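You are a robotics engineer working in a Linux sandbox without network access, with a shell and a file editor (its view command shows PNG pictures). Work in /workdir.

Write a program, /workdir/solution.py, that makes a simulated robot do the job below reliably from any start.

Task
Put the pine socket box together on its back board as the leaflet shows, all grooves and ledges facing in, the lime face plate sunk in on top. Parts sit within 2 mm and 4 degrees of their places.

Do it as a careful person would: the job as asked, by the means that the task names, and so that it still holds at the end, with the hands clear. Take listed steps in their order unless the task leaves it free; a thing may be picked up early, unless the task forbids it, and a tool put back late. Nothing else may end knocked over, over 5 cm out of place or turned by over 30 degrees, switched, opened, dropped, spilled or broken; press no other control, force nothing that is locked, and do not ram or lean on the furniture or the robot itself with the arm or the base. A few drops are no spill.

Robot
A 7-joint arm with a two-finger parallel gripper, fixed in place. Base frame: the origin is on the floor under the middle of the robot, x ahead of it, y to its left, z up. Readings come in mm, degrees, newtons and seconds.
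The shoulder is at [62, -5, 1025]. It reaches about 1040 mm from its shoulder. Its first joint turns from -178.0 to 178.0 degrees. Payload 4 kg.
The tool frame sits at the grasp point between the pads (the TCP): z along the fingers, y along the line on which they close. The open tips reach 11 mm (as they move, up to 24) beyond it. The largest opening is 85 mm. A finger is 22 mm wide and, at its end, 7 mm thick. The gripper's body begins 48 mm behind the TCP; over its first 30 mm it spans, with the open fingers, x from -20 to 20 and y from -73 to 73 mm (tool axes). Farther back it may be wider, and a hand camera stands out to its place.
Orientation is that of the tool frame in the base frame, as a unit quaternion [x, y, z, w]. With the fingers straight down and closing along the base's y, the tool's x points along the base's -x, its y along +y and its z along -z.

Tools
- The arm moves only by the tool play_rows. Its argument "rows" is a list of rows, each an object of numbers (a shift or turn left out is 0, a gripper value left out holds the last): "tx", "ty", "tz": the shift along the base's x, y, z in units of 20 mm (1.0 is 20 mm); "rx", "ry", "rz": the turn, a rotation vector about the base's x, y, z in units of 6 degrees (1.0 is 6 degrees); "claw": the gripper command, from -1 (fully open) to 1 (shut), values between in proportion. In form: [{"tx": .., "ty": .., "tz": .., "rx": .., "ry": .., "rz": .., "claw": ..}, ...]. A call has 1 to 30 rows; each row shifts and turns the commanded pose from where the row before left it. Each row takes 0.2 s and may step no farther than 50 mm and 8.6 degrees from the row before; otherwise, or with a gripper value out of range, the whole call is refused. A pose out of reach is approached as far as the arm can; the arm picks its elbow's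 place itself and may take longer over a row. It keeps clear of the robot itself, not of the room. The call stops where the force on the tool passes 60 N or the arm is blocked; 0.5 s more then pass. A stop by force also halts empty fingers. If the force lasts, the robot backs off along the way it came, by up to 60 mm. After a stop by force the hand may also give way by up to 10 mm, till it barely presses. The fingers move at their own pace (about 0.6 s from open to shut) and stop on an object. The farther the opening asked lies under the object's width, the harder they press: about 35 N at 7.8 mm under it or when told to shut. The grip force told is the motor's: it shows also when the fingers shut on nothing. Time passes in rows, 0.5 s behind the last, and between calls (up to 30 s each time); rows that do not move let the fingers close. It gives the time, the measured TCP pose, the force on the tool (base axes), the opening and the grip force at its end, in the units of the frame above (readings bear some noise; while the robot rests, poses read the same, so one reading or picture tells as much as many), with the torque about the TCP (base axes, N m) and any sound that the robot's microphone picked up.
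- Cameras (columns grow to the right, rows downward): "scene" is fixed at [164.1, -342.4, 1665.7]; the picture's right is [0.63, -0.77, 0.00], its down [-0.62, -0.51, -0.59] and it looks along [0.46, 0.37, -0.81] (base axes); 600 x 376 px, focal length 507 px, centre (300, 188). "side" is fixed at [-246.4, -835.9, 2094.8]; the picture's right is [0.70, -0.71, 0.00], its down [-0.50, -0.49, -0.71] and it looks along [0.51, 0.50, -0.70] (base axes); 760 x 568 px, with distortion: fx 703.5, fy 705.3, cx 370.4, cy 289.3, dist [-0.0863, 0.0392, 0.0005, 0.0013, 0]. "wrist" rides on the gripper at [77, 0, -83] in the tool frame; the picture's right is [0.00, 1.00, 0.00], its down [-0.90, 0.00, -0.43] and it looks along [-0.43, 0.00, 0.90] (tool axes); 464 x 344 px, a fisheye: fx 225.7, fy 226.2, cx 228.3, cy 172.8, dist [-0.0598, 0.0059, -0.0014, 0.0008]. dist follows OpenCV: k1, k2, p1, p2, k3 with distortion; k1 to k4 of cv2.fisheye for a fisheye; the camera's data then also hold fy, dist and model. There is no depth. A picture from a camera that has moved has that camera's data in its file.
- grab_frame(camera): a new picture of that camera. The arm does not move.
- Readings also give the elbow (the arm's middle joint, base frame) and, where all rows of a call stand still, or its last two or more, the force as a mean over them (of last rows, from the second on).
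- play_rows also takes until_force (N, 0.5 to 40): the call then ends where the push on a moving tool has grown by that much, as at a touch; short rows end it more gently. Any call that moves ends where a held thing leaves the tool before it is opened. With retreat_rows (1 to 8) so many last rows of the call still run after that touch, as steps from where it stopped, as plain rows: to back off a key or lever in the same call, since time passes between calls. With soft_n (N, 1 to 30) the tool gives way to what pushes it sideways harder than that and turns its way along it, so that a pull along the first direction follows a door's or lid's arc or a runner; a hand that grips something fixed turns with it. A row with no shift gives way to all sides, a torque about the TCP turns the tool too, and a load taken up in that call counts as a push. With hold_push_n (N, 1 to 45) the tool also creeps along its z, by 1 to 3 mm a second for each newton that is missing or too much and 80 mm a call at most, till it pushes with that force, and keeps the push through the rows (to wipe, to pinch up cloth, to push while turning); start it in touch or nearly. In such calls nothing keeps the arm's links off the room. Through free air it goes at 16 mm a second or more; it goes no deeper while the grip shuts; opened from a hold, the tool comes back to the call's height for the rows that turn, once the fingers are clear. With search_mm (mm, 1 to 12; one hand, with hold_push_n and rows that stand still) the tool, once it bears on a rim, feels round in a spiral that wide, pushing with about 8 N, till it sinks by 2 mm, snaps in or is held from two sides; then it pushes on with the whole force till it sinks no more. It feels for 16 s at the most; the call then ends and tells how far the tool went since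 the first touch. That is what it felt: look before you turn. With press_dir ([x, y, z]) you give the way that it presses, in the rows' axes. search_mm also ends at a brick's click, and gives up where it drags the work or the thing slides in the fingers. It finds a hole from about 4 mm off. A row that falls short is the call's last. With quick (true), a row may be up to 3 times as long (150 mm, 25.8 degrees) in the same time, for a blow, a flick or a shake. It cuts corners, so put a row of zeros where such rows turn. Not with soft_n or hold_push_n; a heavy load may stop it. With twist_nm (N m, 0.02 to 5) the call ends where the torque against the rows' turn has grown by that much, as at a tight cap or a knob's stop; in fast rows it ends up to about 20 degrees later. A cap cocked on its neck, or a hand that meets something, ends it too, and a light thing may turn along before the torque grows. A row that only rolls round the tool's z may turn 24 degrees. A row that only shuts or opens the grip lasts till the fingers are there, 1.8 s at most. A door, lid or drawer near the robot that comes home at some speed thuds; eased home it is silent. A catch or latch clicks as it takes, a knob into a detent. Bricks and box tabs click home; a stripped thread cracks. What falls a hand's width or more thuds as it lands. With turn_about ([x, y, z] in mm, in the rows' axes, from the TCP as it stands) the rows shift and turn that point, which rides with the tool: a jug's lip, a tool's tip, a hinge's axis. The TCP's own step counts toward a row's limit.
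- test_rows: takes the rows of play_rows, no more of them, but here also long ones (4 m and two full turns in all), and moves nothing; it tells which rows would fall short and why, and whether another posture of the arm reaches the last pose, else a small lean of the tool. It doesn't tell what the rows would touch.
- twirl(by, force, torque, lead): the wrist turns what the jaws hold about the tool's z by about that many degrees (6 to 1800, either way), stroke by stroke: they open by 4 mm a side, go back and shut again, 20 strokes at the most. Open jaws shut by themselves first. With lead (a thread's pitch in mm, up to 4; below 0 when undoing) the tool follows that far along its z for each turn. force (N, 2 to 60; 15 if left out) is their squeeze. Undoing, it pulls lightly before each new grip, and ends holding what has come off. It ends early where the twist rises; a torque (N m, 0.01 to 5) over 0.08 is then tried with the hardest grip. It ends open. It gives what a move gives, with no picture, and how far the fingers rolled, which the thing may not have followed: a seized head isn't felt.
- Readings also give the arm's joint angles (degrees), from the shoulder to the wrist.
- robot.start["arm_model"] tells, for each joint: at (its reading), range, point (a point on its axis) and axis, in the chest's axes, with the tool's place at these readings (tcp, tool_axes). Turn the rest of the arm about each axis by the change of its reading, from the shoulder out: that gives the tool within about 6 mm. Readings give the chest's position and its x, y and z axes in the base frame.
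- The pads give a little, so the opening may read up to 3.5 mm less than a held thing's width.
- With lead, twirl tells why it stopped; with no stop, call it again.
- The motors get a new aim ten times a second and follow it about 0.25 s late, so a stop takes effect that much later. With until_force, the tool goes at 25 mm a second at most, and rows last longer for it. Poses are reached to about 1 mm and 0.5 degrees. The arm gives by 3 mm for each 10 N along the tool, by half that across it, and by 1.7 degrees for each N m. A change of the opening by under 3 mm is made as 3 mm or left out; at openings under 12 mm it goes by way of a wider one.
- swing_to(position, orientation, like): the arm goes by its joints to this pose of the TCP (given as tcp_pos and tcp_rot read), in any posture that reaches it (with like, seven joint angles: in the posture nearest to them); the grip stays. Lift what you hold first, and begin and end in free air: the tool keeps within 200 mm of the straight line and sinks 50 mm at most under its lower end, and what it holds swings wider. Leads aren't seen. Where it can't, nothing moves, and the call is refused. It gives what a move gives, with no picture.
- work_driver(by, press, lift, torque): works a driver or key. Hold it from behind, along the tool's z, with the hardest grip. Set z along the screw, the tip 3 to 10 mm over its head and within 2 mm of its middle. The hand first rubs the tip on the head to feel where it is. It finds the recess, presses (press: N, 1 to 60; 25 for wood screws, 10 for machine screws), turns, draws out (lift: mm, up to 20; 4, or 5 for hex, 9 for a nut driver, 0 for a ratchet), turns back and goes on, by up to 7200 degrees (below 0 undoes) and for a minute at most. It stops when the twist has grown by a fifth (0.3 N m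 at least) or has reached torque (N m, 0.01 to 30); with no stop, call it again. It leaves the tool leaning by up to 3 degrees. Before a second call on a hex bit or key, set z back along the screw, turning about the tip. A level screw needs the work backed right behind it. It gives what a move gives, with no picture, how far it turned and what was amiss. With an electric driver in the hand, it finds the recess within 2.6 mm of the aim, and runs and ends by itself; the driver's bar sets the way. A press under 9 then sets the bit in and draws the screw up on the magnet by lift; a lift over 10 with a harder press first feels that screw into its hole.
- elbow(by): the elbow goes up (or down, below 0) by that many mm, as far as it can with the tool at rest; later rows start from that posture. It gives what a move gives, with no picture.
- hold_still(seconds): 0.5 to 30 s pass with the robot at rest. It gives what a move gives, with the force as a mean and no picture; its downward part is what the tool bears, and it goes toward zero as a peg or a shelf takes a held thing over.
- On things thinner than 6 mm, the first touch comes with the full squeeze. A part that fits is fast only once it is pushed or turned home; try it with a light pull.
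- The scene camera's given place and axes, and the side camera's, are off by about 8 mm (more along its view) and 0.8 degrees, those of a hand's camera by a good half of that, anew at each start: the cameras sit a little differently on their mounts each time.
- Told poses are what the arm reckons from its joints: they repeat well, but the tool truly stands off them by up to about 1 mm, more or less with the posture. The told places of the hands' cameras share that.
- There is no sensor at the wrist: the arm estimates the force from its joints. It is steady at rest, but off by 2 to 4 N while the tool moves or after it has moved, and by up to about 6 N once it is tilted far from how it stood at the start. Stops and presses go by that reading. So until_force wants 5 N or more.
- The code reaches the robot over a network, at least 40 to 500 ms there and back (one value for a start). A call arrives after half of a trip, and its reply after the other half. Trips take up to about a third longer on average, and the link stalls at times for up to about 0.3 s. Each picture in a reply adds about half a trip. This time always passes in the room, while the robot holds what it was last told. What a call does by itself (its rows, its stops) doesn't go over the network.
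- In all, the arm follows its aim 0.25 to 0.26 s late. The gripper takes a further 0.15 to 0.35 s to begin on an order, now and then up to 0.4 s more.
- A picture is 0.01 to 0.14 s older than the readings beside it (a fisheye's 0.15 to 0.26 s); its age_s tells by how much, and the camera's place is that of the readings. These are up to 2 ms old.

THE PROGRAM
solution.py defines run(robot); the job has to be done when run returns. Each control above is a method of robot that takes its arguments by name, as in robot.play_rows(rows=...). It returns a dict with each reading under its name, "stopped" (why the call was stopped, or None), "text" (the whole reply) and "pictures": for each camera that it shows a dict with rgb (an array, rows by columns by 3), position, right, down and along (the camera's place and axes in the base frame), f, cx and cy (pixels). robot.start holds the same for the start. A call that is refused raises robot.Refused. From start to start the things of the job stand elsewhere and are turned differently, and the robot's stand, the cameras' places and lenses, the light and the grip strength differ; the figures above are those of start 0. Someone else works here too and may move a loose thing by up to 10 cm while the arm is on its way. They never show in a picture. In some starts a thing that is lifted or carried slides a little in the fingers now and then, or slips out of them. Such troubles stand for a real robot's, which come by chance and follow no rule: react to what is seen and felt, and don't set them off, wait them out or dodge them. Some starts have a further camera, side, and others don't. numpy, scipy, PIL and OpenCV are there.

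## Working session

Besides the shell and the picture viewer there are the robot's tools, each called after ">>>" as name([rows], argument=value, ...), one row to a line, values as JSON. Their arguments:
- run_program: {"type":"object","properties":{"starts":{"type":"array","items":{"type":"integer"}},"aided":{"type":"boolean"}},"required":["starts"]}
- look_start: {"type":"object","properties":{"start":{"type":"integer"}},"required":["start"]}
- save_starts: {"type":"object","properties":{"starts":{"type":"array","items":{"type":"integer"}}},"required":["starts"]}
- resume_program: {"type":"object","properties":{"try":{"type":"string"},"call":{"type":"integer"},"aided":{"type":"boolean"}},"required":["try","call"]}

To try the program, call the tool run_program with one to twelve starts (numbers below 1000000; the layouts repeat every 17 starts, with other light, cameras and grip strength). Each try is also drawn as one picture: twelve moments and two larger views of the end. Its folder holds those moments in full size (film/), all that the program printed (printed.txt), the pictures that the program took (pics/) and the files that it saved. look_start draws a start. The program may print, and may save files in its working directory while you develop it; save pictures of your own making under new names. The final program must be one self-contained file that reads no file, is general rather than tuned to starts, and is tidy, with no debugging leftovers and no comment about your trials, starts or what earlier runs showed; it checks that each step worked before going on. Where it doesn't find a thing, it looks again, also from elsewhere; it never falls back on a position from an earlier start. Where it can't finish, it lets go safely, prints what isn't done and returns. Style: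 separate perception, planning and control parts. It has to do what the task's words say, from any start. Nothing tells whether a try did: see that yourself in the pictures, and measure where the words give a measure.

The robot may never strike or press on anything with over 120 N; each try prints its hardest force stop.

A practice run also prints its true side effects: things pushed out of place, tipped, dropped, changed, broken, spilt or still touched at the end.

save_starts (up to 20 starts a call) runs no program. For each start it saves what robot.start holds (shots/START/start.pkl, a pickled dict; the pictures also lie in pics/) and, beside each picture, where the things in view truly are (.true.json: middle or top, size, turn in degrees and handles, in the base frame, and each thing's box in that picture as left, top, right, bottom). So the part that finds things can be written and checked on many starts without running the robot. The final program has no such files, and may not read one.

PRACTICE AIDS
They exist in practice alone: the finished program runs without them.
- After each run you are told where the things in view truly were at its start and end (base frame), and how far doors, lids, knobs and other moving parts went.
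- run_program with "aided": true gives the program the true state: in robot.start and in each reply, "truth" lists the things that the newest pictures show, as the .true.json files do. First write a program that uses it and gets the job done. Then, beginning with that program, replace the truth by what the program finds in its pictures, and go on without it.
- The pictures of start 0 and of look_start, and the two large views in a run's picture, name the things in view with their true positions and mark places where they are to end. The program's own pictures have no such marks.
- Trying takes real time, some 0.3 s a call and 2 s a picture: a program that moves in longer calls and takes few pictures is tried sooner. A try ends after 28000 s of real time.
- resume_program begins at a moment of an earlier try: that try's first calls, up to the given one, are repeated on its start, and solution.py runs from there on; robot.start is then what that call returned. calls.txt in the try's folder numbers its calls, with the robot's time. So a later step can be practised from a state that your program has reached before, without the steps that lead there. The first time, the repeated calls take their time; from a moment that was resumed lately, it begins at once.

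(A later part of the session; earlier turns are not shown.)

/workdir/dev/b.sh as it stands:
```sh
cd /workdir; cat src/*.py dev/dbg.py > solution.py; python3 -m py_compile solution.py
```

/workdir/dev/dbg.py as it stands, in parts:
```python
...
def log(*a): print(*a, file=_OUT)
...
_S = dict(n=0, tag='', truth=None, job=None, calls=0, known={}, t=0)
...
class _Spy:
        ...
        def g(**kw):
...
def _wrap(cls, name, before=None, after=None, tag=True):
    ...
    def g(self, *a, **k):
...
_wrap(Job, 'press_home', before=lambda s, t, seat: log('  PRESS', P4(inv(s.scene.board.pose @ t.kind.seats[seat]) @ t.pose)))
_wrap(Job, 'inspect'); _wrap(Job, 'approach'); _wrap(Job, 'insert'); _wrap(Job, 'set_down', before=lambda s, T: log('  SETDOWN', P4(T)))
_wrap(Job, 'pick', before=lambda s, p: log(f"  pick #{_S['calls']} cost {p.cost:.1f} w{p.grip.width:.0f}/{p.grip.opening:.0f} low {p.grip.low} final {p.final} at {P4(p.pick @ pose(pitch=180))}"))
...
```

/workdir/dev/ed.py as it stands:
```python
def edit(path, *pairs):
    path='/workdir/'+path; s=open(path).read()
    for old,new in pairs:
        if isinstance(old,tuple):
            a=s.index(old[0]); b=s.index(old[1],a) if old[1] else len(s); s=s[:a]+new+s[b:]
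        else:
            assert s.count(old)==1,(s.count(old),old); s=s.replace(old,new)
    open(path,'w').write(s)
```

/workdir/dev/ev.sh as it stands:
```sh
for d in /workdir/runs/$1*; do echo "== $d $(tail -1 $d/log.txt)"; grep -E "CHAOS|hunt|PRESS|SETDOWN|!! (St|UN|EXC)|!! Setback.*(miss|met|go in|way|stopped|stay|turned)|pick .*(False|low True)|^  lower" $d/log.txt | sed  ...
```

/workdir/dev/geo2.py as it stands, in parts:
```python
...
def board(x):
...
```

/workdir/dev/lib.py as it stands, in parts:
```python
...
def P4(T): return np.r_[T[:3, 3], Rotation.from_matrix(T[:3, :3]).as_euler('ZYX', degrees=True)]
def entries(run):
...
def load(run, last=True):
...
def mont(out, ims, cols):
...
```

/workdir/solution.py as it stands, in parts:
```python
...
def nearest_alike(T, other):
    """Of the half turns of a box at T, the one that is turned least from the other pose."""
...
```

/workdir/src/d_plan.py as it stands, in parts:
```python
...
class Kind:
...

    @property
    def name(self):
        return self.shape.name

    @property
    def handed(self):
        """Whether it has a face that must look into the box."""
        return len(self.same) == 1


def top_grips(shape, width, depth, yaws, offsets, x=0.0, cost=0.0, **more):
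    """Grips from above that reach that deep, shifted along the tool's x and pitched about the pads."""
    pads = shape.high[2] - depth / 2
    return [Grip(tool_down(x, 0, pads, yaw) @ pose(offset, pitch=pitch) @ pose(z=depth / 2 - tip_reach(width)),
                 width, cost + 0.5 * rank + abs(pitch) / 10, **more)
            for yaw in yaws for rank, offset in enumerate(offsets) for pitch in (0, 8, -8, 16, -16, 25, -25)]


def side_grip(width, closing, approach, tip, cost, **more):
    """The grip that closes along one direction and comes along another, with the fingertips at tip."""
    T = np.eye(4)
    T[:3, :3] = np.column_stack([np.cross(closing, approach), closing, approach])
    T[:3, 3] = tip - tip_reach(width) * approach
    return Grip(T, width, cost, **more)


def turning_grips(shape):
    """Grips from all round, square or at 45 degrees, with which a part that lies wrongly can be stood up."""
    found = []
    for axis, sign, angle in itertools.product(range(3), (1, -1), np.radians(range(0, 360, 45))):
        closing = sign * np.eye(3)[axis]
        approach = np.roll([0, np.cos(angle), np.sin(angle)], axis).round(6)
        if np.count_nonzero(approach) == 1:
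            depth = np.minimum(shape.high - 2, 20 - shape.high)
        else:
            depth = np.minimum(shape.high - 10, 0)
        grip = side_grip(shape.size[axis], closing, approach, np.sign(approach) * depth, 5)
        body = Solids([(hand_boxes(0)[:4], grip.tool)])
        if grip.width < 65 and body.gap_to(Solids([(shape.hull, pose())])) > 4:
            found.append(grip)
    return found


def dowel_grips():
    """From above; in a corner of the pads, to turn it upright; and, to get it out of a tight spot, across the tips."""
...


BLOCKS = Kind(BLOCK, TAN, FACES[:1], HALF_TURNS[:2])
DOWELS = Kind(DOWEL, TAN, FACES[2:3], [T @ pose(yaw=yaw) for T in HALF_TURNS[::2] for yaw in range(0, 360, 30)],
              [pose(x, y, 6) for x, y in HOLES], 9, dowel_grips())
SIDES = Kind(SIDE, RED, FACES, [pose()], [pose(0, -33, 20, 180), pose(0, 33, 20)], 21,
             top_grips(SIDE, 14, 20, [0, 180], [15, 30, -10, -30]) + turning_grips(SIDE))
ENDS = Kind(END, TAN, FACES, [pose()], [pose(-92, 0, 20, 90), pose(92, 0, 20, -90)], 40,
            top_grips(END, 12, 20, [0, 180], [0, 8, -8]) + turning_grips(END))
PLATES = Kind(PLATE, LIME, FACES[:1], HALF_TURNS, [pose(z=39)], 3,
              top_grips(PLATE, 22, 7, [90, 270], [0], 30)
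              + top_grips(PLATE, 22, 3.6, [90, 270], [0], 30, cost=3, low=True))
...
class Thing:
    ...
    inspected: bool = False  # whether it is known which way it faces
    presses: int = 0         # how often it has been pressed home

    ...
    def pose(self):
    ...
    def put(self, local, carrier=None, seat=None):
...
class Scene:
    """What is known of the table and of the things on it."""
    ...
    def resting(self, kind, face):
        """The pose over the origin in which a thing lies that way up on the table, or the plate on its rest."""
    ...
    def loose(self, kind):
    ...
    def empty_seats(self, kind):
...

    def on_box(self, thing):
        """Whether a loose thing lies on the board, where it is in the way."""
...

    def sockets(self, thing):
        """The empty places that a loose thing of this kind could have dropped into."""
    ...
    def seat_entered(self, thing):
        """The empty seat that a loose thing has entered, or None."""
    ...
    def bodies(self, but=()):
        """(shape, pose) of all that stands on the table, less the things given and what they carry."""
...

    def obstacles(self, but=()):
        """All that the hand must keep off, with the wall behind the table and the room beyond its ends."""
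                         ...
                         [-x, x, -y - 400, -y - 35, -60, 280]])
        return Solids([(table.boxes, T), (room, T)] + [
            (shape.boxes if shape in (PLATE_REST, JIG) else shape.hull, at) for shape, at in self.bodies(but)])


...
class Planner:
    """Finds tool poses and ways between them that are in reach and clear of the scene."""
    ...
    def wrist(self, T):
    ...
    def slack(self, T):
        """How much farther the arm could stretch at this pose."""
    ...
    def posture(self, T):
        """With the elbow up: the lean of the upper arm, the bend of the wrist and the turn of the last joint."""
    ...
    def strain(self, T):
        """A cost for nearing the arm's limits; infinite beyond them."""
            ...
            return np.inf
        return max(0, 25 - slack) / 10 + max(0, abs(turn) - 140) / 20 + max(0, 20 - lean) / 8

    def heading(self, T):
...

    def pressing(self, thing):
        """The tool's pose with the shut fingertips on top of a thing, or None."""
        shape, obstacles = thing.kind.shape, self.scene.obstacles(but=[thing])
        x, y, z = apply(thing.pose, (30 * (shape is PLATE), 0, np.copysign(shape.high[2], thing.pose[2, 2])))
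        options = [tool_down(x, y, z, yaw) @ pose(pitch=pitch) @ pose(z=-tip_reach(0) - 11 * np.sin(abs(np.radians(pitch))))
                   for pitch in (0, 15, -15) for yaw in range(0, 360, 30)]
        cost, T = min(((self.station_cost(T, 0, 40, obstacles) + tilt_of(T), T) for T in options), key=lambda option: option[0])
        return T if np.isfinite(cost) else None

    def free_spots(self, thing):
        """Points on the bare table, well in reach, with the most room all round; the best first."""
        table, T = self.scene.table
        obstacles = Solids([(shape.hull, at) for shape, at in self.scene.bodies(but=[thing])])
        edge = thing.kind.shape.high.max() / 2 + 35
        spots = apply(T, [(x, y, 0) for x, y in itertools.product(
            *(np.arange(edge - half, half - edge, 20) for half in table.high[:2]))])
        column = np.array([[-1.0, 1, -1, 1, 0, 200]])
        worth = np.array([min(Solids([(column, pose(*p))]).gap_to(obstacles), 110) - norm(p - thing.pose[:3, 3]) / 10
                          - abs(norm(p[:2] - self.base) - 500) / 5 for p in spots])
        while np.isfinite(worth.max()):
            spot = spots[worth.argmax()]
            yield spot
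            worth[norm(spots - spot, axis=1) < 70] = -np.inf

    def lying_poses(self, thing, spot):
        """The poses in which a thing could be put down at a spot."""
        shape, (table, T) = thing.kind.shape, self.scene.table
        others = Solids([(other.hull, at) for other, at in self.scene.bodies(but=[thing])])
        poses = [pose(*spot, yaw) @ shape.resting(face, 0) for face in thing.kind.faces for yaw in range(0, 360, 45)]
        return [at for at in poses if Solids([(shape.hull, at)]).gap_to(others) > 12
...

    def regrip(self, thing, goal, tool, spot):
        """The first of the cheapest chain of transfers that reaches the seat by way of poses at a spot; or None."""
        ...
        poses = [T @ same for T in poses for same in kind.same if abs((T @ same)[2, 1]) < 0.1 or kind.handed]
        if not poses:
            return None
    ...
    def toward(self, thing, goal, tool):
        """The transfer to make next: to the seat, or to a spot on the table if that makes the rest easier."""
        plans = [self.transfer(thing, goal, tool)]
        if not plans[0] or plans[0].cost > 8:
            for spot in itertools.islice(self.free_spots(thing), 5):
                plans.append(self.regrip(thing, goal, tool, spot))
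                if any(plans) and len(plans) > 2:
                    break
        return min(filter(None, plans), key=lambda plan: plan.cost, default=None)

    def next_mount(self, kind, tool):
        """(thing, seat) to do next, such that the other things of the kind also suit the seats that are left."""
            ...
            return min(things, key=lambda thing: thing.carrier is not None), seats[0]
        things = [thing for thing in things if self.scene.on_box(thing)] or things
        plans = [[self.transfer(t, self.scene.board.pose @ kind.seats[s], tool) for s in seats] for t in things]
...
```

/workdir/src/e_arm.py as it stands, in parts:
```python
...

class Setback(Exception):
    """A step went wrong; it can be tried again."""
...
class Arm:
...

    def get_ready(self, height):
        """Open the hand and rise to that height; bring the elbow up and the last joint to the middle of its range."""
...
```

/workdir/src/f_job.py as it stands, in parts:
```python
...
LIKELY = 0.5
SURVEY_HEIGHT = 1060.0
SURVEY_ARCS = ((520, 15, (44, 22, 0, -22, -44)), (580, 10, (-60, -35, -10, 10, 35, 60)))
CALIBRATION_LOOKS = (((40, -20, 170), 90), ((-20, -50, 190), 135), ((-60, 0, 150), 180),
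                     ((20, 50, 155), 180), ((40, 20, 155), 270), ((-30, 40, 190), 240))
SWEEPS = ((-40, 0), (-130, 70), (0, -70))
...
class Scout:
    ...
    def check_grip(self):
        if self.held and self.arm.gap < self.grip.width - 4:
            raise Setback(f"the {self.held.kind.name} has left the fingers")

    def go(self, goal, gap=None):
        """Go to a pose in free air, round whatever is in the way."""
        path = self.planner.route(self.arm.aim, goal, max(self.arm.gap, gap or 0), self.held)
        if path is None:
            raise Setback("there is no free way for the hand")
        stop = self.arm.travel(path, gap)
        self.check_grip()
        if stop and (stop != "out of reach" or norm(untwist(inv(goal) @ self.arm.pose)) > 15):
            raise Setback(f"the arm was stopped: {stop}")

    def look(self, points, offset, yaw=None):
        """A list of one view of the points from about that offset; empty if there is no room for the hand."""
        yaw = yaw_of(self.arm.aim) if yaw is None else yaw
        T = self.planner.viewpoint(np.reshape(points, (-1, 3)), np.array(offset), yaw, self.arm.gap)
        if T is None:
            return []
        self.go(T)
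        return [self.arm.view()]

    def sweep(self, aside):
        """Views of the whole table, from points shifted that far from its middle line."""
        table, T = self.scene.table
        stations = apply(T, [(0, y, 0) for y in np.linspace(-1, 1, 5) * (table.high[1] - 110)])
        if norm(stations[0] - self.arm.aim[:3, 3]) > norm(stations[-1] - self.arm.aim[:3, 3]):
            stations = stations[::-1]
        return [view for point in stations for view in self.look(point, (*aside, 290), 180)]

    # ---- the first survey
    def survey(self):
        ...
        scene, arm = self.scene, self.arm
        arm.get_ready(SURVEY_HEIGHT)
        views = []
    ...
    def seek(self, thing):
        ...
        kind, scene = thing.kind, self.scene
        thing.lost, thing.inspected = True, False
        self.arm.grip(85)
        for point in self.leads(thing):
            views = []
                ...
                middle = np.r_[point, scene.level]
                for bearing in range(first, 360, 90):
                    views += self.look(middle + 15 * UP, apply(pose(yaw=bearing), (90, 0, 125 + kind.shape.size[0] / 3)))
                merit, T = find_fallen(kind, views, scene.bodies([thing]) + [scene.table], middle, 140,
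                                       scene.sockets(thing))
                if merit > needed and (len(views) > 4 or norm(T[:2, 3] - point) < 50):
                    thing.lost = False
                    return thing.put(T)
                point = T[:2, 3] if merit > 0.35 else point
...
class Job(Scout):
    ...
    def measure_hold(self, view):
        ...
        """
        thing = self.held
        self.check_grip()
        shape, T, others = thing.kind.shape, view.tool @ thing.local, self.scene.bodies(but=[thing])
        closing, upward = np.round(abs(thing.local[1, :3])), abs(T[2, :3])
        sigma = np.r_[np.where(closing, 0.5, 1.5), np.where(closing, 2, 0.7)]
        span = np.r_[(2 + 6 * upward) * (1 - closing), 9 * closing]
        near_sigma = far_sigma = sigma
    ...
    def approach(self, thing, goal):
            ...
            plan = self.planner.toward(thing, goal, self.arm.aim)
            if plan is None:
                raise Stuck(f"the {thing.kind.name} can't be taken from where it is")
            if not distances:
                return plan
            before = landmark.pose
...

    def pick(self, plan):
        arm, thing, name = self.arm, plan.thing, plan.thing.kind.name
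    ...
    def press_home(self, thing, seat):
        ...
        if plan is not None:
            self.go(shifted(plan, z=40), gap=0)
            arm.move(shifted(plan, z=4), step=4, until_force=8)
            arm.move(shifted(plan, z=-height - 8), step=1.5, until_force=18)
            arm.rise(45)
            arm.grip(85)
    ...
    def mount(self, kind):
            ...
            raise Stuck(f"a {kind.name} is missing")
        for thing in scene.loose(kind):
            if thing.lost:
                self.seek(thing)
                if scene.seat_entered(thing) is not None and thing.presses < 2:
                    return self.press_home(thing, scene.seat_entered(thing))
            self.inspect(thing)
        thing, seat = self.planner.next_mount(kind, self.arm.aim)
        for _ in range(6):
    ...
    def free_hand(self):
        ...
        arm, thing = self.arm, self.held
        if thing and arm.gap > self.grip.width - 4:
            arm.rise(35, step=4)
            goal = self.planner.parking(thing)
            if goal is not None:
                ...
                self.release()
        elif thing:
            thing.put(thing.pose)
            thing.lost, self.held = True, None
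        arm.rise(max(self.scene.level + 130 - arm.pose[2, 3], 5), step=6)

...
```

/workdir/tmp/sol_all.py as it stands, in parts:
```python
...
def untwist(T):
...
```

View /workdir/tmp/a.png

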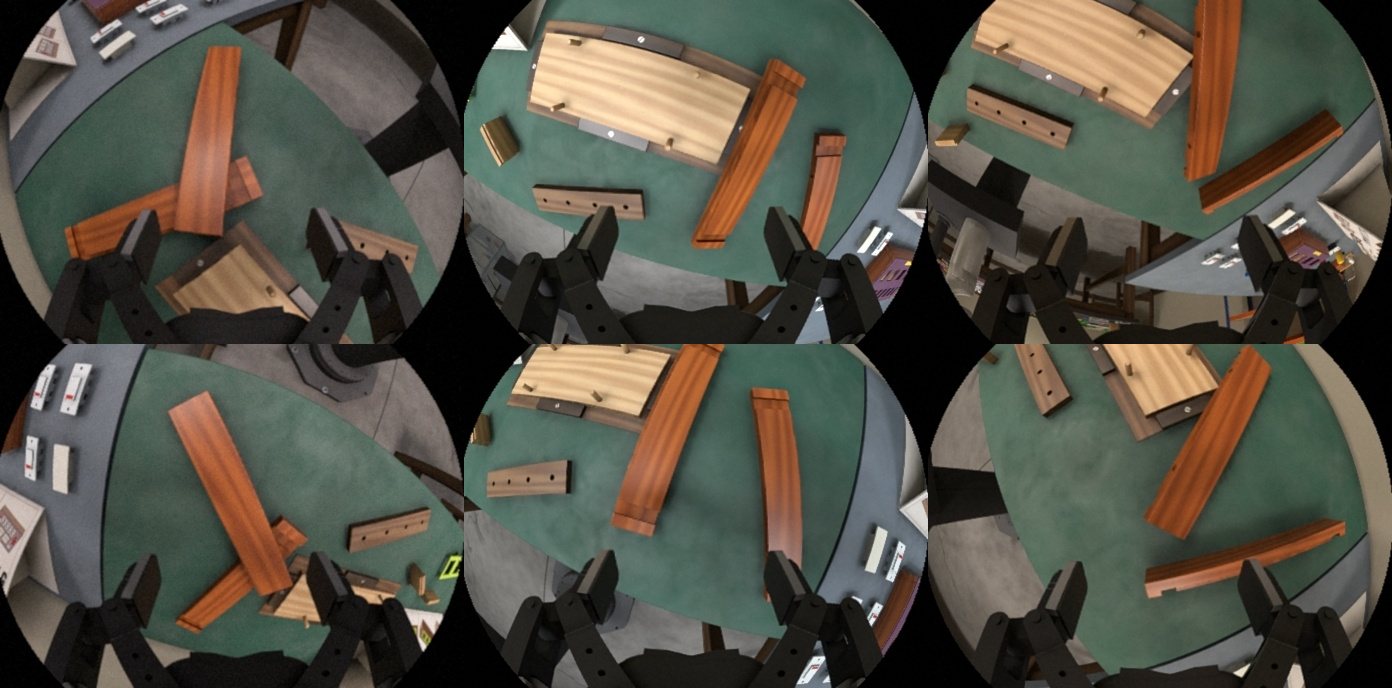

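```bash
cd /workdir; cp -r src src_022; cd dev; python3 - <<'E'
from ed import edit
edit('src/e_arm.py',
(('    def get_ready(self, height):',None),'''    @property
    def turned_over(self):
        """Whether the upper arm or the wrist is bent the other way than the planner reckons with."""
        return min(self.reading["joint angles"][1], self.reading["joint angles"][5]) < 0

    def get_ready(self):
        """Open the hand and rise; bring the elbow up and the last joint to the middle of its range."""
        self.move(at_height(self.aim, SURVEY_HEIGHT), gap=85)
        start, turn = self.aim, -self.reading["joint angles"][6]
        count = int(abs(turn) / 8) + 1
        self.travel([start @ pose(yaw=-turn * (k + 1) / count) for k in range(count)])
        self.right_itself()

    def right_itself(self):
        """If the arm is turned over, go high up near the robot and swing into the usual posture there."""
        bearing = np.degrees(np.arctan2(*self.planner.wrist(self.aim)[1::-1]))
        for radius in (380, 340, 440):
            if not self.turned_over:
                return
            self.rise(SURVEY_HEIGHT - self.aim[2, 3], step=30)
            goal = pose(*self.planner.base, 0, bearing) @ tool_down(radius, 0, SURVEY_HEIGHT + 40, 180)
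            self.travel(self.planner.path(self.aim, goal, 30))
            with suppress(self.robot.Refused):
                self.reading = self.robot.swing_to(position=goal[:3, 3].tolist(),
                                                   orientation=Rotation.from_matrix(goal[:3, :3]).as_quat().tolist(),
                                                   like=[float(bearing), 10, 0, 90, 0, 80, 0])
                self.aim, self.rests = self.pose, 0
'''),
('''class Setback(Exception):''','''SURVEY_HEIGHT = 1060.0


class Setback(Exception):'''))
edit('src/f_job.py',
('SURVEY_HEIGHT = 1060.0\n',''),
('arm.get_ready(SURVEY_HEIGHT)','arm.get_ready()'),
(('    def go(self, goal, gap=None):','    def sweep('),'''    def go(self, goal, gap=None):
        """Go to a pose in free air, round whatever is in the way."""
        arm = self.arm
        for _ in range(2):
            arm.right_itself()
            path = self.planner.route(arm.aim, goal, max(arm.gap, gap or 0), self.held)
            if path is None:
                raise Setback("there is no free way for the hand")
            stop = arm.travel(path, gap)
            self.check_grip()
            if not stop or stop == "out of reach" and norm(untwist(inv(goal) @ arm.pose)) < 15:
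                return
            if not arm.turned_over:
                break
        raise Setback(f"the arm was stopped: {stop}")

    def look(self, points, offset, yaw=None):
        """A list of one view of the points from about that offset; empty if the hand can't get there."""
        yaw = yaw_of(self.arm.aim) if yaw is None else yaw
        T = self.planner.viewpoint(np.reshape(points, (-1, 3)), np.array(offset), yaw, self.arm.gap)
        if T is not None:
            with suppress(Setback):
                self.go(T)
                return [self.arm.view()]
        return []

'''),
('''        if self.held and self.arm.gap < self.grip.width - 4:
            raise Setback(f"the {self.held.kind.name} has left the fingers")
''','''        thing = self.held
        if thing and self.arm.gap < self.grip.width - 4:
            thing.put(thing.pose)
            thing.lost, self.held = True, None
            raise Setback(f"the {thing.kind.name} has left the fingers")
'''),
('''                for bearing in range(first, 360, 90):
                    views += self.look(middle + 15 * UP, apply(pose(yaw=bearing), (90, 0, 125 + kind.shape.size[0] / 3)))
''','''                for bearing in range(first, 360, 90):
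                    views += self.look(middle + 15 * UP, apply(pose(yaw=bearing), offset))
                for other in scene.neighbours(kind, point):
                    other.lost = not self.spot(other, views, 10)
'''),
('''        thing.lost, thing.inspected = True, False
        self.arm.grip(85)
''','''        offset = (90, 0, 125 + kind.shape.size[0] / 3)
        thing.lost = True
        self.arm.grip(85)
'''),
('''                    thing.lost = False
                    return thing.put(T)''','''                    thing.lost = thing.inspected = False
                    return thing.put(T)'''),
('''            if plan is None:
                raise Stuck(f"the {thing.kind.name} can't be taken from where it is")
''','''            if plan is None:
                self.drag(thing)
                raise Setback(f"the {thing.kind.name} had no room for the fingers")
'''),
('''    def pick(self, plan):''','''    def touch(self, T, depth, force):
        """Come down with the shut fingers to a pose, and on by that depth or till they press with that force."""
        self.go(shifted(T, z=40), gap=0)
        if not self.arm.move(shifted(T, z=6), step=4, until_force=8):
            self.arm.move(shifted(T, z=-depth), step=1.5, until_force=force)

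    def drag(self, thing):
        """Slide a thing, with the fingertips on top of it, to where it has more room."""
        arm, plan = self.arm, self.planner.dragging(thing)
        if plan is None:
            raise Stuck(f"the {thing.kind.name} can't be taken from where it is")
        T, shift = plan
        self.touch(T, 8, 6)
        arm.move(shifted(arm.aim, *shift), step=3, hold_push_n=7, press_dir=[0, 0, -1])
        thing.put(shifted(thing.pose, *shift))
        thing.lost = True

    def pick(self, plan):'''),
('''            self.go(shifted(plan, z=40), gap=0)
            arm.move(shifted(plan, z=4), step=4, until_force=8)
            arm.move(shifted(plan, z=-height - 8), step=1.5, until_force=18)
''','''            self.touch(plan, height + 8, 18)
'''),
('''        for thing in scene.loose(kind):
            if thing.lost:
                self.seek(thing)
                if scene.seat_entered(thing) is not None and thing.presses < 2:
                    return self.press_home(thing, scene.seat_entered(thing))
            self.inspect(thing)
''','''        while scene.lost():
            thing = scene.lost()[0]
            self.seek(thing)
            if scene.seat_entered(thing) is not None and thing.presses < 2:
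                return self.press_home(thing, scene.seat_entered(thing))
        for thing in scene.loose(kind):
            self.inspect(thing)
'''),
('''        if thing and arm.gap > self.grip.width - 4:
            arm.rise(35, step=4)
''','''        if thing:
            arm.rise(35, step=4)
            self.check_grip()
'''),
('''        elif thing:
            thing.put(thing.pose)
            thing.lost, self.held = True, None
''',''),
)
edit('src/d_plan.py',
(('    def on_box(self, thing):','    def sockets('),'''    def lost(self):
        return [t for t in self.things if t.lost]

    def neighbours(self, kind, point):
        """The loose parts on edge that a thing of this kind may have knocked over when it fell at a point."""
        return [t for t in self.things if kind is not DOWELS and t.kind.handed and t.seat is None and not t.lost
                and norm(t.pose[:2, 3] - point) < kind.shape.high[0] + t.kind.shape.high[0] + 20]

    def propped(self, thing):
        """Whether a loose thing rests on other things than the table."""
        return face_of(thing.pose) is None or apply(thing.pose, thing.kind.shape.corners)[:, 2].min() > self.level + 2

'''),
('self.scene.on_box(thing)','self.scene.propped(thing)'),
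('''        grip = side_grip(shape.size[axis], closing, approach, np.sign(approach) * depth, 5)
        body = Solids([(hand_boxes(0)[:4], grip.tool)])
        if grip.width < 65 and body.gap_to(Solids([(shape.hull, pose())])) > 4:
            found.append(grip)
''','''        for share in (0, 0.4, -0.4, 0.75, -0.75) if approach[0] == closing[0] == 0 else (0,):
            tip = np.sign(approach) * depth + [share * shape.high[0], 0, 0]
            grip = side_grip(shape.size[axis], closing, approach, tip, 5 + 3 * abs(share))
            body = Solids([(hand_boxes(0)[:4], grip.tool)])
            if grip.width < 65 and body.gap_to(Solids([(shape.hull, pose())])) > 4:
                found.append(grip)
'''),
('''        return max(0, 25 - slack) / 10 + max(0, abs(turn) - 140) / 20 + max(0, 20 - lean) / 8
''','''        return np.maximum([25 - slack, abs(turn) - 140, 20 - lean, 40 - bend], 0) @ [0.1, 0.05, 0.125, 0.15]
'''),
(('    def pressing(self, thing):','    def free_spots('),'''    def pressing(self, thing):
        """The tool's pose with the shut fingertips on top of a thing, or None."""
        shape, obstacles = thing.kind.shape, self.scene.obstacles(but=[thing])
        top = apply(thing.pose, face_of(thing.pose, 90)[2, :3] * shape.high + [30 * (shape is PLATE), 0, 0])
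        options = [shifted(tool_down(*top, yaw) @ pose(pitch=pitch) @ pose(z=-tip_reach(0)), z=abs(pitch) / 5)
                   for pitch in (0, 15, -15, 30, -30) for yaw in range(0, 360, 30)]
        costs = [self.station_cost(T, 0, 40, obstacles) + tilt_of(T) / 3 for T in options]
        return options[np.argmin(costs)] if np.isfinite(min(costs)) else None

    def dragging(self, thing):
        """(tool pose, shift) with which the fingertips can slide a thing into freer space; or None."""
        shape, touch = thing.kind.shape, self.pressing(thing)
        if touch is None or thing.carrier is not None:
            return None
        others, (table, top) = self.scene.solids(but=[thing]), self.scene.table
        obstacles, options = self.scene.obstacles(but=[thing]), []
        for bearing, distance in itertools.product(range(0, 360, 20), (25, 50, 90)):
            shifts = np.outer(np.linspace(0, 1, distance // 8), apply(pose(yaw=bearing), (distance, 0, 0)))
            gaps = [Solids([(shape.hull, shifted(thing.pose, *shift))]).gap_to(others) for shift in shifts]
            end = thing.pose[:3, 3] + shifts[-1]
            if (min(gaps) > min(gaps[0], 3) - 0.5 and np.all(abs(apply(inv(top), end))[:2] < table.high[:2] - 50)
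                    and all(np.isfinite(self.station_cost(shifted(touch, *s), 0, 40, obstacles)) for s in shifts)):
                options.append((min(gaps[-1], 45) - abs(norm(end[:2] - self.base) - 520) / 5, shifts[-1]))
        return (touch, max(options, key=lambda option: option[0])[1]) if options else None

'''),
('''    def obstacles(self, but=()):''','''    def solids(self, but=(), more=()):
        """The things on the table as plain boxes, with some more (boxes, pose)."""
        return Solids([(shape.boxes if shape in (PLATE_REST, JIG) else shape.hull, T) for shape, T in self.bodies(but)]
                      + list(more))

    def obstacles(self, but=()):'''),
('''        return Solids([(table.boxes, T), (room, T)] + [
            (shape.boxes if shape in (PLATE_REST, JIG) else shape.hull, at) for shape, at in self.bodies(but)])
''','''        return self.solids(but, [(table.boxes, T), (room, T)])
'''),
('''        obstacles = Solids([(shape.hull, at) for shape, at in self.scene.bodies(but=[thing])])
        edge =''','''        obstacles = self.scene.solids(but=[thing])
        edge ='''),
('''        others = Solids([(other.hull, at) for other, at in self.scene.bodies(but=[thing])])
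''','''        others = self.scene.solids(but=[thing])
'''),
)
E
cat > p1.py <<'E'
# planner on the last scene of some runs
from lib import *
import time
K={k.name:k for k in (BLOCKS,DOWELS,SIDES,ENDS,PLATES)}
def scene_of(run,n=-1):
    e=entries(run)[n]; st=pickle.load(open(sorted(glob.glob('/workdir/shots/*/start.pkl'))[0],'rb'))
    cand=[p for p in glob.glob('/workdir/shots/*/start.pkl') if int(p.split('/')[-2])%17==int(run.split('start')[1])%17]
    if cand: st=pickle.load(open(cand[0],'rb'))
    sc=Scene(); b=e['board']; sc.board=Thing(None,b); sc.leaflet=e['leaflet']; V=load(run); sc.table=find_table(V[:16],b[2,3]-15)
    for name,T,seat,held in e['things']:
        t=Thing(K[name],T,None,seat); sc.things.append(t)
        if name=='face plate': sc.plate_rest=PLATE_REST.resting(T,sc.level)
    return sc,Planner(st,sc),e
if __name__=='__main__':
  for run in sys.argv[1:]:
    sc,pl,e=scene_of(run)
    for t in sc.loose(SIDES):
        t0=time.time(); p=pl.toward(t,sc.board.pose@SIDES.seats[sc.empty_seats(SIDES)[0]],e['tool']); t1=time.time(); d=pl.dragging(t)
        print(run,P4(t.pose),'plan',p and (round(p.cost,1),p.grip.width,p.final,P4(p.pick@pose(pitch=180)),P4(p.goal)),f'{t1-t0:.1f}s drag',d and (P4(d[0]@pose(pitch=180)),d[1]),f'{time.time()-t1:.1f}s')
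E
python3 p1.py 022_start57 022_start59 022_start61
```

```text
022_start57 [ 648.69 -376.44  768.09 -144.24    9.76  -99.05] plan None 2.6s drag (array([ 648.38, -378.02,  799.2 ,   30.  ,   -0.  ,    0.  ]), array([-84.57, -30.78,   0.  ])) 1.1s
022_start57 [ 685.38 -263.82  752.24    1.29    0.24  -70.32] plan None 2.1s drag (array([ 685.46, -266.18,  783.13,   30.  ,   -0.  ,    0.  ]), array([-84.57, -30.78,   0.  ])) 0.6s
022_start59 [ 641.3  -270.87  754.43   34.42   -0.    112.01] plan None 4.8s drag (array([ 642.79, -273.03,  785.22,   30.  ,   -0.  ,    0.  ]), array([ 46.98, -17.1 ,   0.  ])) 0.5s
022_start59 [ 622.74 -394.96  759.51  -13.32   -0.01   -0.01] plan (np.float64(2.1), 14, True, array([ 635.41, -397.96,  783.55,  166.68,    8.01,    0.01]), array([ 654.25, -123.88,  774.51,  -89.92,   -0.06,    0.  ])) 0.2s drag (array([ 622.73, -394.96,  803.81,   30.  ,   -0.  ,    0.  ]), array([-90.,   0.,   0.])) 0.7s
022_start61 [856.17  54.29 746.5  -70.08  -0.   -90.  ] plan None 7.2s drag (array([845.64,  60.36, 780.54, 150.  ,  30.  ,   0.  ]), array([ 19.15, -16.07,   0.  ])) 0.5s
```

```bash
cd /workdir/dev; cat >> lib.py <<'E'
def topview(sc, extra=(), S=0.6):
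    im=np.full((int(600*S),int(1200*S),3),255,np.uint8)
    def px(p): return np.c_[(600-p[:,1])*S,(980-p[:,0])*S].astype(np.int32)
    items=[(sc.table[0],sc.table[1],(0,150,0))]+[(s,T,(0,0,0)) for s,T in sc.bodies()]+[(s,T,(0,0,255)) for s,T in extra]
    for s,T,c in items: cv2.polylines(im,[cv2.convexHull(px(apply(T,s.corners)))],True,c,1)
    return im
E
cat > p2.py <<'E'
from p1 import *
ims=[]
for run in ('022_start57','022_start61'):
    sc,pl,e=scene_of(run); ims.append(topview(sc)); t=sc.loose(SIDES)[0]
    goal=sc.board.pose@SIDES.seats[sc.empty_seats(SIDES)[0]]
    spots=list(itertools.islice(pl.free_spots(t),5)); print(np.round(spots))
    ob=sc.obstacles(but=[t])
    print([(g.width,round(g.cost,1),P4(g.tool).round(),round(pl.picking(t,g,e['tool'],ob)[0],1)) for g in SIDES.grips if np.isfinite(pl.picking(t,g,e['tool'],ob)[0])][:10])
    for sp in spots[:2]:
        P=pl.lying_poses(t,sp); print(len(P))
        for T in P[::3]: print(P4(T)[2:].round(), [(g.width,round(c,1)) for g in SIDES.grips if g.cost==5 for c in [pl.station_cost(T@g.tool,g.opening,65,ob)] if np.isfinite(c)])
        break
mont('../tmp/a.png',ims,2)
E
python3 p2.py 2>&1 | sed 's/np.float64//g' | cut -c1-420
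```

```text
[[ 588. -398.  738.]
 [ 668. -398.  738.]
 [ 748. -398.  738.]
 [ 828. -398.  738.]
 [ 628. -338.  738.]]
[]
16
[848.   0.  90.   0.] [((14.0), (0.6)), ((40.0), (0.0))]
[848. 135.  90.   0.] []
[848. -90.  90.   0.] [((14.0), (0.0)), ((40.0), (0.6))]
[848.  45. -90.   0.] []
[848. 180. -90.   0.] [((14.0), (0.6)), ((40.0), (0.0))]
[848. -45. -90.   0.] []
[[ 588. -138.  739.]
 [ 648. -178.  739.]
 [ 728. -178.  739.]
 [ 808. -178.  739.]
 [ 608.  -58.  739.]]
[]
20
[759.  90.   0.   0.] [((14.0), (0.0)), ((14.0), (0.0)), ((14.0), (0.0))]
[849.  45.  90.   0.] [((14.0), (0.0)), ((14.0), (0.0)), ((14.0), (0.0)), ((40.0), (0.5)), ((40.0), (1.1)), ((40.0), (0.0))]
[849. 180.  90.   0.] [((14.0), (0.0)), ((40.0), (0.0)), ((40.0), (0.0)), ((40.0), (0.0))]
[849. -45.  90.   0.] [((14.0), (1.1)), ((14.0), (0.5)), ((14.0), (0.0)), ((40.0), (0.0)), ((40.0), (0.0)), ((40.0), (0.0))]
[849.  90. -90.   0.] [((14.0), (0.0)), ((14.0), (0.0)), ((14.0), (0.0)), ((40.0), (0.0))]
[ 849. -135.  -90.    0.] [((14.0), (0.0)), ((14.0), (0.0)), ((14.0), (0.0)), ((40.0), (1.1)), ((40.0), (0.5)), ((40.0), (0.0))]
[759.  90.   0. 180.] [((14.0), (0.0)), ((14.0), (0.0)), ((14.0), (0.0))]
```

View /workdir/tmp/a.png

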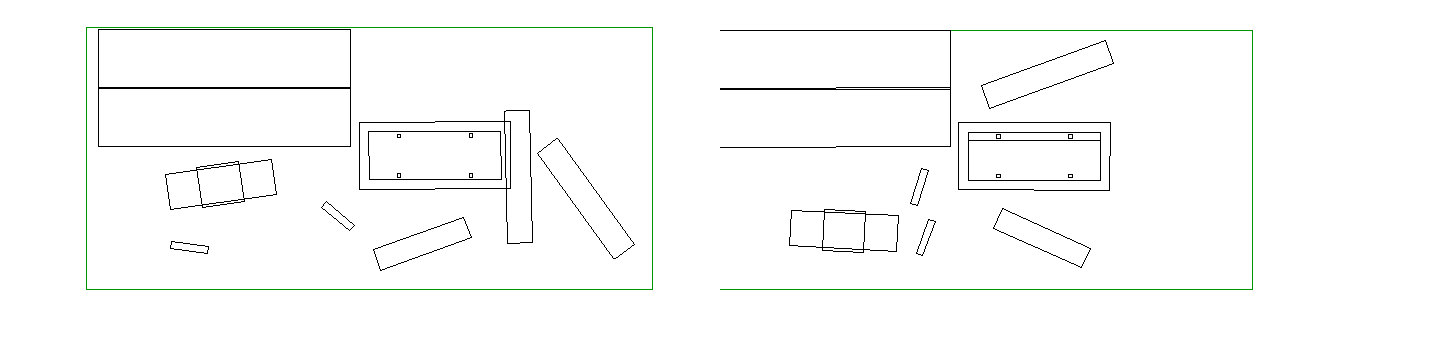

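```bash
cd /workdir/dev; cat > p3.py <<'E'
from p1 import *
sc,pl,e=scene_of('022_start57'); t=sc.loose(SIDES)[0]; ob=sc.obstacles(but=[t]); print(len(SIDES.grips), len(ENDS.grips))
for g in SIDES.grips:
    T=t.pose@g.tool
    if T[2,2]<-0.6 and g.cost<6.3: print(g.width,g.cost,P4(T@pose(pitch=180)).round(),'strain',pl.strain(T),pl.strain(shifted(T,z=65)),pl.posture(T).round(),round(pl.slack(T)),round(pl.clearance([T],g.opening,ob),1))
E
python3 p3.py
```

```text
112 122
40.0 5 [ 648. -380.  785. -144.   10.   -9.] strain inf inf [81. 95. 74.] -6 19.1
40.0 6.2 [ 613. -406.  778. -144.   10.   -9.] strain 1.980339559740571 inf [76. 88. 79.] 5 -7.3
40.0 6.2 [ 683. -355.  793. -144.   10.   -9.] strain inf inf [ 85. 101.  70.] -20 27.1
40.0 5 [ 661. -372.  789.   44.   35.   11.] strain inf inf [  89.  115. -112.] -95 22.7
40.0 5 [ 648. -380.  785.   36.  -10.    9.] strain inf inf [  81.   95. -106.] -6 19.1
40.0 6.2 [ 613. -406.  778.   36.  -10.    9.] strain 1.980339559740571 inf [  76.   88. -101.] 5 -7.3
40.0 6.2 [ 683. -355.  793.   36.  -10.    9.] strain inf inf [  85.  101. -110.] -20 27.1
```

```bash
cd /workdir/dev; python3 - <<'E'
from ed import edit
edit('src/d_plan.py',
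(('def turning_grips(shape):','def dowel_grips():'),'''def turning_grips(shape):
    """Grips from all round and all along, with which a part that lies wrongly can be taken and stood up."""
    found = []
    for axis, sign, angle in itertools.product(range(3), (1, -1), np.arange(0, 360, 22.5)):
        closing = sign * np.eye(3)[axis]
        approach = np.roll(apply(pose(roll=angle), (0, 1, 0)), axis).round(6)
        depth = np.minimum(shape.high - 10, 0) if angle % 90 else np.minimum(shape.high - 2, 20 - shape.high)
        for share in (0, 0.4, -0.4, 0.75, -0.75) if abs(approach[0]) < 0.5 and axis else (0,):
            tip = np.sign(approach) * depth + [share * shape.high[0], 0, 0]
            grip = side_grip(shape.size[axis], closing, approach, tip, 5 + angle % 45 / 20 + 3 * abs(share))
            body = Solids([(hand_boxes(0)[:4], grip.tool)])
            if grip.width < 65 and body.gap_to(Solids([(shape.hull, pose())])) > 4:
                found.append(grip)
    return found


'''))
E
python3 p3.py | head -1; python3 p1.py 022_start57 022_start59 022_start61 | sed 's/np.float64//g; s/array//g; s/  */ /g'
```

```text
192 234
022_start57 [ 648.69 -376.44 768.09 -144.24 9.76 -99.05] plan None 3.4s drag (([ 648.38, -378.02, 799.2 , 30. , -0. , 0. ]), ([-84.57, -30.78, 0. ])) 1.4s
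022_start57 [ 685.38 -263.82 752.24 1.29 0.24 -70.32] plan None 3.4s drag (([ 685.46, -266.18, 783.13, 30. , -0. , 0. ]), ([-84.57, -30.78, 0. ])) 0.9s
022_start59 [ 641.3 -270.87 754.43 34.42 -0. 112.01] plan ((37.8), (40.0), False, ([ 639.24, -283.07, 776.45, -154.4 , 20.78, -23.64]), ([ 708. , -318. , 746.51, 0. , 0. , 90. ])) 5.3s drag (([ 642.79, -273.03, 785.22, 30. , -0. , 0. ]), ([ 46.98, -17.1 , 0. ])) 0.5s
022_start59 [ 622.74 -394.96 759.51 -13.32 -0.01 -0.01] plan ((2.1), 14, True, ([ 635.41, -397.96, 783.55, 166.68, 8.01, 0.01]), ([ 654.25, -123.88, 774.51, -89.92, -0.06, 0. ])) 0.2s drag (([ 622.73, -394.96, 803.81, 30. , -0. , 0. ]), ([-90., 0., 0.])) 0.7s
022_start61 [856.17 54.29 746.5 -70.08 -0. -90. ] plan None 10.8s drag (([845.64, 60.36, 780.54, 150. , 30. , 0. ]), ([ 19.15, -16.07, 0. ])) 0.6s
```

```bash
cd /workdir/dev; python3 - <<'E'
from ed import edit
edit('src/d_plan.py',
(('    def regrip(self, thing, goal, tool, spot):','        if not poses:'),'''    def regrip(self, thing, goal, tool, spots):
        """The first of the cheapest chain of transfers that reaches the seat by way of some free spots; or None."""
        kind, obstacles = thing.kind, self.scene.obstacles(but=[thing])
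        poses = [T for spot in itertools.islice(self.free_spots(thing), spots) for T in self.lying_poses(thing, spot)]
        poses = [T @ same for T in poses for same in kind.same if abs((T @ same)[2, 1]) < 0.1 or kind.handed]
'''),
(('        plans = [self.transfer(thing, goal, tool)]','    def next_mount('),'''        plans = [self.transfer(thing, goal, tool)]
        if not plans[0] or plans[0].cost > 8:
            plans.append(self.regrip(thing, goal, tool, 3) or self.regrip(thing, goal, tool, 8))
        return min(filter(None, plans), key=lambda plan: plan.cost, default=None)

'''))
E
python3 p1.py 022_start57 022_start59 | sed 's/np.float64//g; s/array//g; s/  */ /g'
cat > p3.py <<'E'
from p1 import *
sc,pl,e=scene_of('022_start57')
for t in sc.loose(SIDES):
  ob=sc.obstacles(but=[t]); print(P4(t.pose))
  for g in SIDES.grips:
    T=t.pose@g.tool
    if T[2,2]<-0.6 and np.isfinite(pl.strain(T)): print(g.width,round(g.cost,1),P4(T@pose(pitch=180)).round(),'strain',np.round([pl.strain(T),pl.strain(shifted(T,z=65))],1),round(pl.slack(T)),round(pl.clearance([T],g.opening,ob),1))
E
python3 p3.py
```

```text
022_start57 [ 648.69 -376.44 768.09 -144.24 9.76 -99.05] plan None 5.3s drag (([ 648.38, -378.02, 799.2 , 30. , -0. , 0. ]), ([-84.57, -30.78, 0. ])) 0.8s
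022_start57 [ 685.38 -263.82 752.24 1.29 0.24 -70.32] plan None 3.9s drag (([ 685.46, -266.18, 783.13, 30. , -0. , 0. ]), ([-84.57, -30.78, 0. ])) 0.8s
022_start59 [ 641.3 -270.87 754.43 34.42 -0. 112.01] plan ((33.1), (40.0), False, ([ 639.24, -283.07, 776.45, -154.4 , 20.78, -23.64]), ([ 708. , -318. , 746.51, 0. , 0. , 90. ])) 9.5s drag (([ 642.79, -273.03, 785.22, 30. , -0. , 0. ]), ([ 46.98, -17.1 , 0. ])) 0.4s
022_start59 [ 622.74 -394.96 759.51 -13.32 -0.01 -0.01] plan ((2.1), 14, True, ([ 635.41, -397.96, 783.55, 166.68, 8.01, 0.01]), ([ 654.25, -123.88, 774.51, -89.92, -0.06, 0. ])) 0.1s drag (([ 622.73, -394.96, 803.81, 30. , -0. , 0. ]), ([-90., 0., 0.])) 0.7s
[ 648.69 -376.44  768.09 -144.24    9.76  -99.05]
40.0 6.2 [ 613. -406.  778. -144.   10.   -9.] strain [ 2. inf] 5 -7.3
40.0 7.2 [ 582. -428.  771. -144.   10.   -9.] strain [1.2 1.9] 13 -30.4
40.0 6.1 [ 641. -387.  790. -148.   32.  -11.] strain [0.2 0.7] 23 -50.9
40.0 7.3 [ 606. -412.  782. -148.   32.  -11.] strain [0.  0.3] 27 -61.9
40.0 7.3 [ 676. -361.  797. -148.   32.  -11.] strain [0.9 1.4] 16 -25.0
40.0 8.4 [ 575. -434.  776. -148.   32.  -11.] strain [0.  0.1] 28 -61.9
40.0 8.4 [ 707. -339.  804. -148.   32.  -11.] strain [1.7 2.3] 8 -2.3
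40.0 6.2 [ 613. -406.  778.   36.  -10.    9.] strain [ 2. inf] 5 -7.3
40.0 7.2 [ 582. -428.  771.   36.  -10.    9.] strain [1.2 1.9] 13 -30.4
40.0 6.1 [ 641. -387.  790.   32.  -32.   11.] strain [0.2 0.7] 23 -50.9
40.0 7.3 [ 606. -412.  782.   32.  -32.   11.] strain [0.  0.3] 27 -61.9
40.0 7.3 [ 676. -361.  797.   32.  -32.   11.] strain [0.9 1.4] 16 -25.0
40.0 8.4 [ 575. -434.  776.   32.  -32.   11.] strain [0.  0.1] 28 -61.9
40.0 8.4 [ 707. -339.  804.   32.  -32.   11.] strain [1.7 2.3] 8 -2.3
[ 685.38 -263.82  752.24    1.29    0.24  -70.32]
40.0 6.1 [ 677. -272.  775.   -7.  -21.   21.] strain [0. 0.] 102 -8.8
40.0 7.3 [ 721. -271.  774.   -7.  -21.   21.] strain [0. 0.] 66 -21.4
40.0 7.3 [ 633. -273.  775.   -7.  -21.   21.] strain [0. 0.] 136 3.1
40.0 8.4 [ 760. -270.  774.   -7.  -21.   21.] strain [0. 0.] 35 -15.9
40.0 8.4 [ 595. -274.  775.   -7.  -21.   21.] strain [0. 0.] 165 3.3
40.0 6.2 [ 642. -271.  769.    1.    0.   20.] strain [0.1 0.3] 30 -1.8
40.0 7.2 [ 603. -272.  769.    1.    0.   20.] strain [0. 0.] 62 -0.2
40.0 5.0 [ 670. -271.  770.  163.   42.  -27.] strain [0. 0.] 198 -0.9
40.0 6.1 [ 677. -272.  775.  173.   21.  -21.] strain [0. 0.] 102 -8.8
40.0 7.3 [ 721. -271.  774.  173.   21.  -21.] strain [0. 0.] 66 -21.4
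40.0 7.3 [ 633. -273.  775.  173.   21.  -21.] strain [0. 0.] 136 3.1
40.0 8.4 [ 760. -270.  774.  173.   21.  -21.] strain [0. 0.] 35 -15.9
40.0 8.4 [ 595. -274.  775.  173.   21.  -21.] strain [0. 0.] 165 3.3
40.0 6.2 [ 642. -271.  769. -179.   -0.  -20.] strain [0.  0.1] 30 -1.8
40.0 7.2 [ 603. -272.  769. -179.   -0.  -20.] strain [0. 0.] 62 -0.2
```

```bash
cd /workdir/dev; python3 - <<'E'
from ed import edit
edit('src/d_plan.py',
('''        obstacles, options = self.scene.obstacles(but=[thing]), []
''','''        obstacles, spot, options = self.scene.obstacles(but=[thing]), next(self.free_spots(thing)), []
'''),
('''min(gaps[-1], 45) - abs(norm(end[:2] - self.base) - 520) / 5, shifts[-1]''','''min(gaps[-1], 30) - norm(end - spot) / 3, shifts[-1]'''),
('''    presses: int = 0 ''','''    misses: int = 0          # how often the fingers have missed it
    presses: int = 0 '''))
edit('src/f_job.py',
('''            thing.lost = True
            raise Setback(f"the fingers missed''','''            thing.misses += 1
            thing.lost = thing.misses > 1
            raise Setback(f"the fingers missed'''),
('''                    return thing.put(T)
                point =''','''                    return thing.put(T if kind.handed else nearest_alike(T, thing.pose))
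                point ='''))
edit('dev/dbg.py',
('''_wrap(Job, 'inspect'); _wrap(Job, 'approach');''','''MOVES = {}
def _move(s, thing, goal):
    t = thing.carrier or thing; n = t.kind.name
    if _RNG.random() < MOVES.get(n, 0) and not _S.setdefault('moved', {}).get(n) and not s.scene.propped(t) or (n == 'face plate' and _RNG.random() < MOVES.get(n, 0)):
        for _ in range(200):
            T = shifted(t.pose @ pose(yaw=_RNG.uniform(-25, 25)), *apply(pose(yaw=_RNG.uniform(0, 360)), (_RNG.uniform(40, 100), 0, 0)))
            old = t.pose; t.put(T)
            if (n == 'face plate' or Solids([(t.kind.shape.hull, T)]).gap_to(s.scene.solids([t])) > 15) and np.all(abs(apply(inv(s.scene.table[1]) @ T, t.kind.shape.corners))[:, :2] < s.scene.table[0].high[:2]) and norm(T[:2, 3] - s.planner.base) < 660:
                _S['moved'][n] = 1; log('!! CHAOS move', n, P4(old), P4(T)); return
            t.put(old)
_wrap(Job, 'drag', before=lambda s, t: log('  DRAG', P4(t.pose)), after=lambda s, r, b, t: log('  DRAGGED to', P4(t.pose)))
_wrap(Arm, 'right_itself', before=lambda s: s.turned_over and log('  RIGHTING', np.round(s.reading['joint angles'])), tag=False)
_wrap(Job, 'inspect'); _wrap(Job, 'approach', before=_move);'''))
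E
sed -i 's/CHAOS|hunt|PRESS/CHAOS|hunt|DRAG|RIGHTING|PRESS/' ev.sh
cd ..; sh dev/b.sh; cat >> solution.py <<'E'
CHAOS = {'long side': (0.4, 1)}
MOVES = {'dowel block': 0.3, 'end piece': 0.7}
E
python3 -c "import solution" ; rm -f log.txt q.txt
```

```text
(no output)
```

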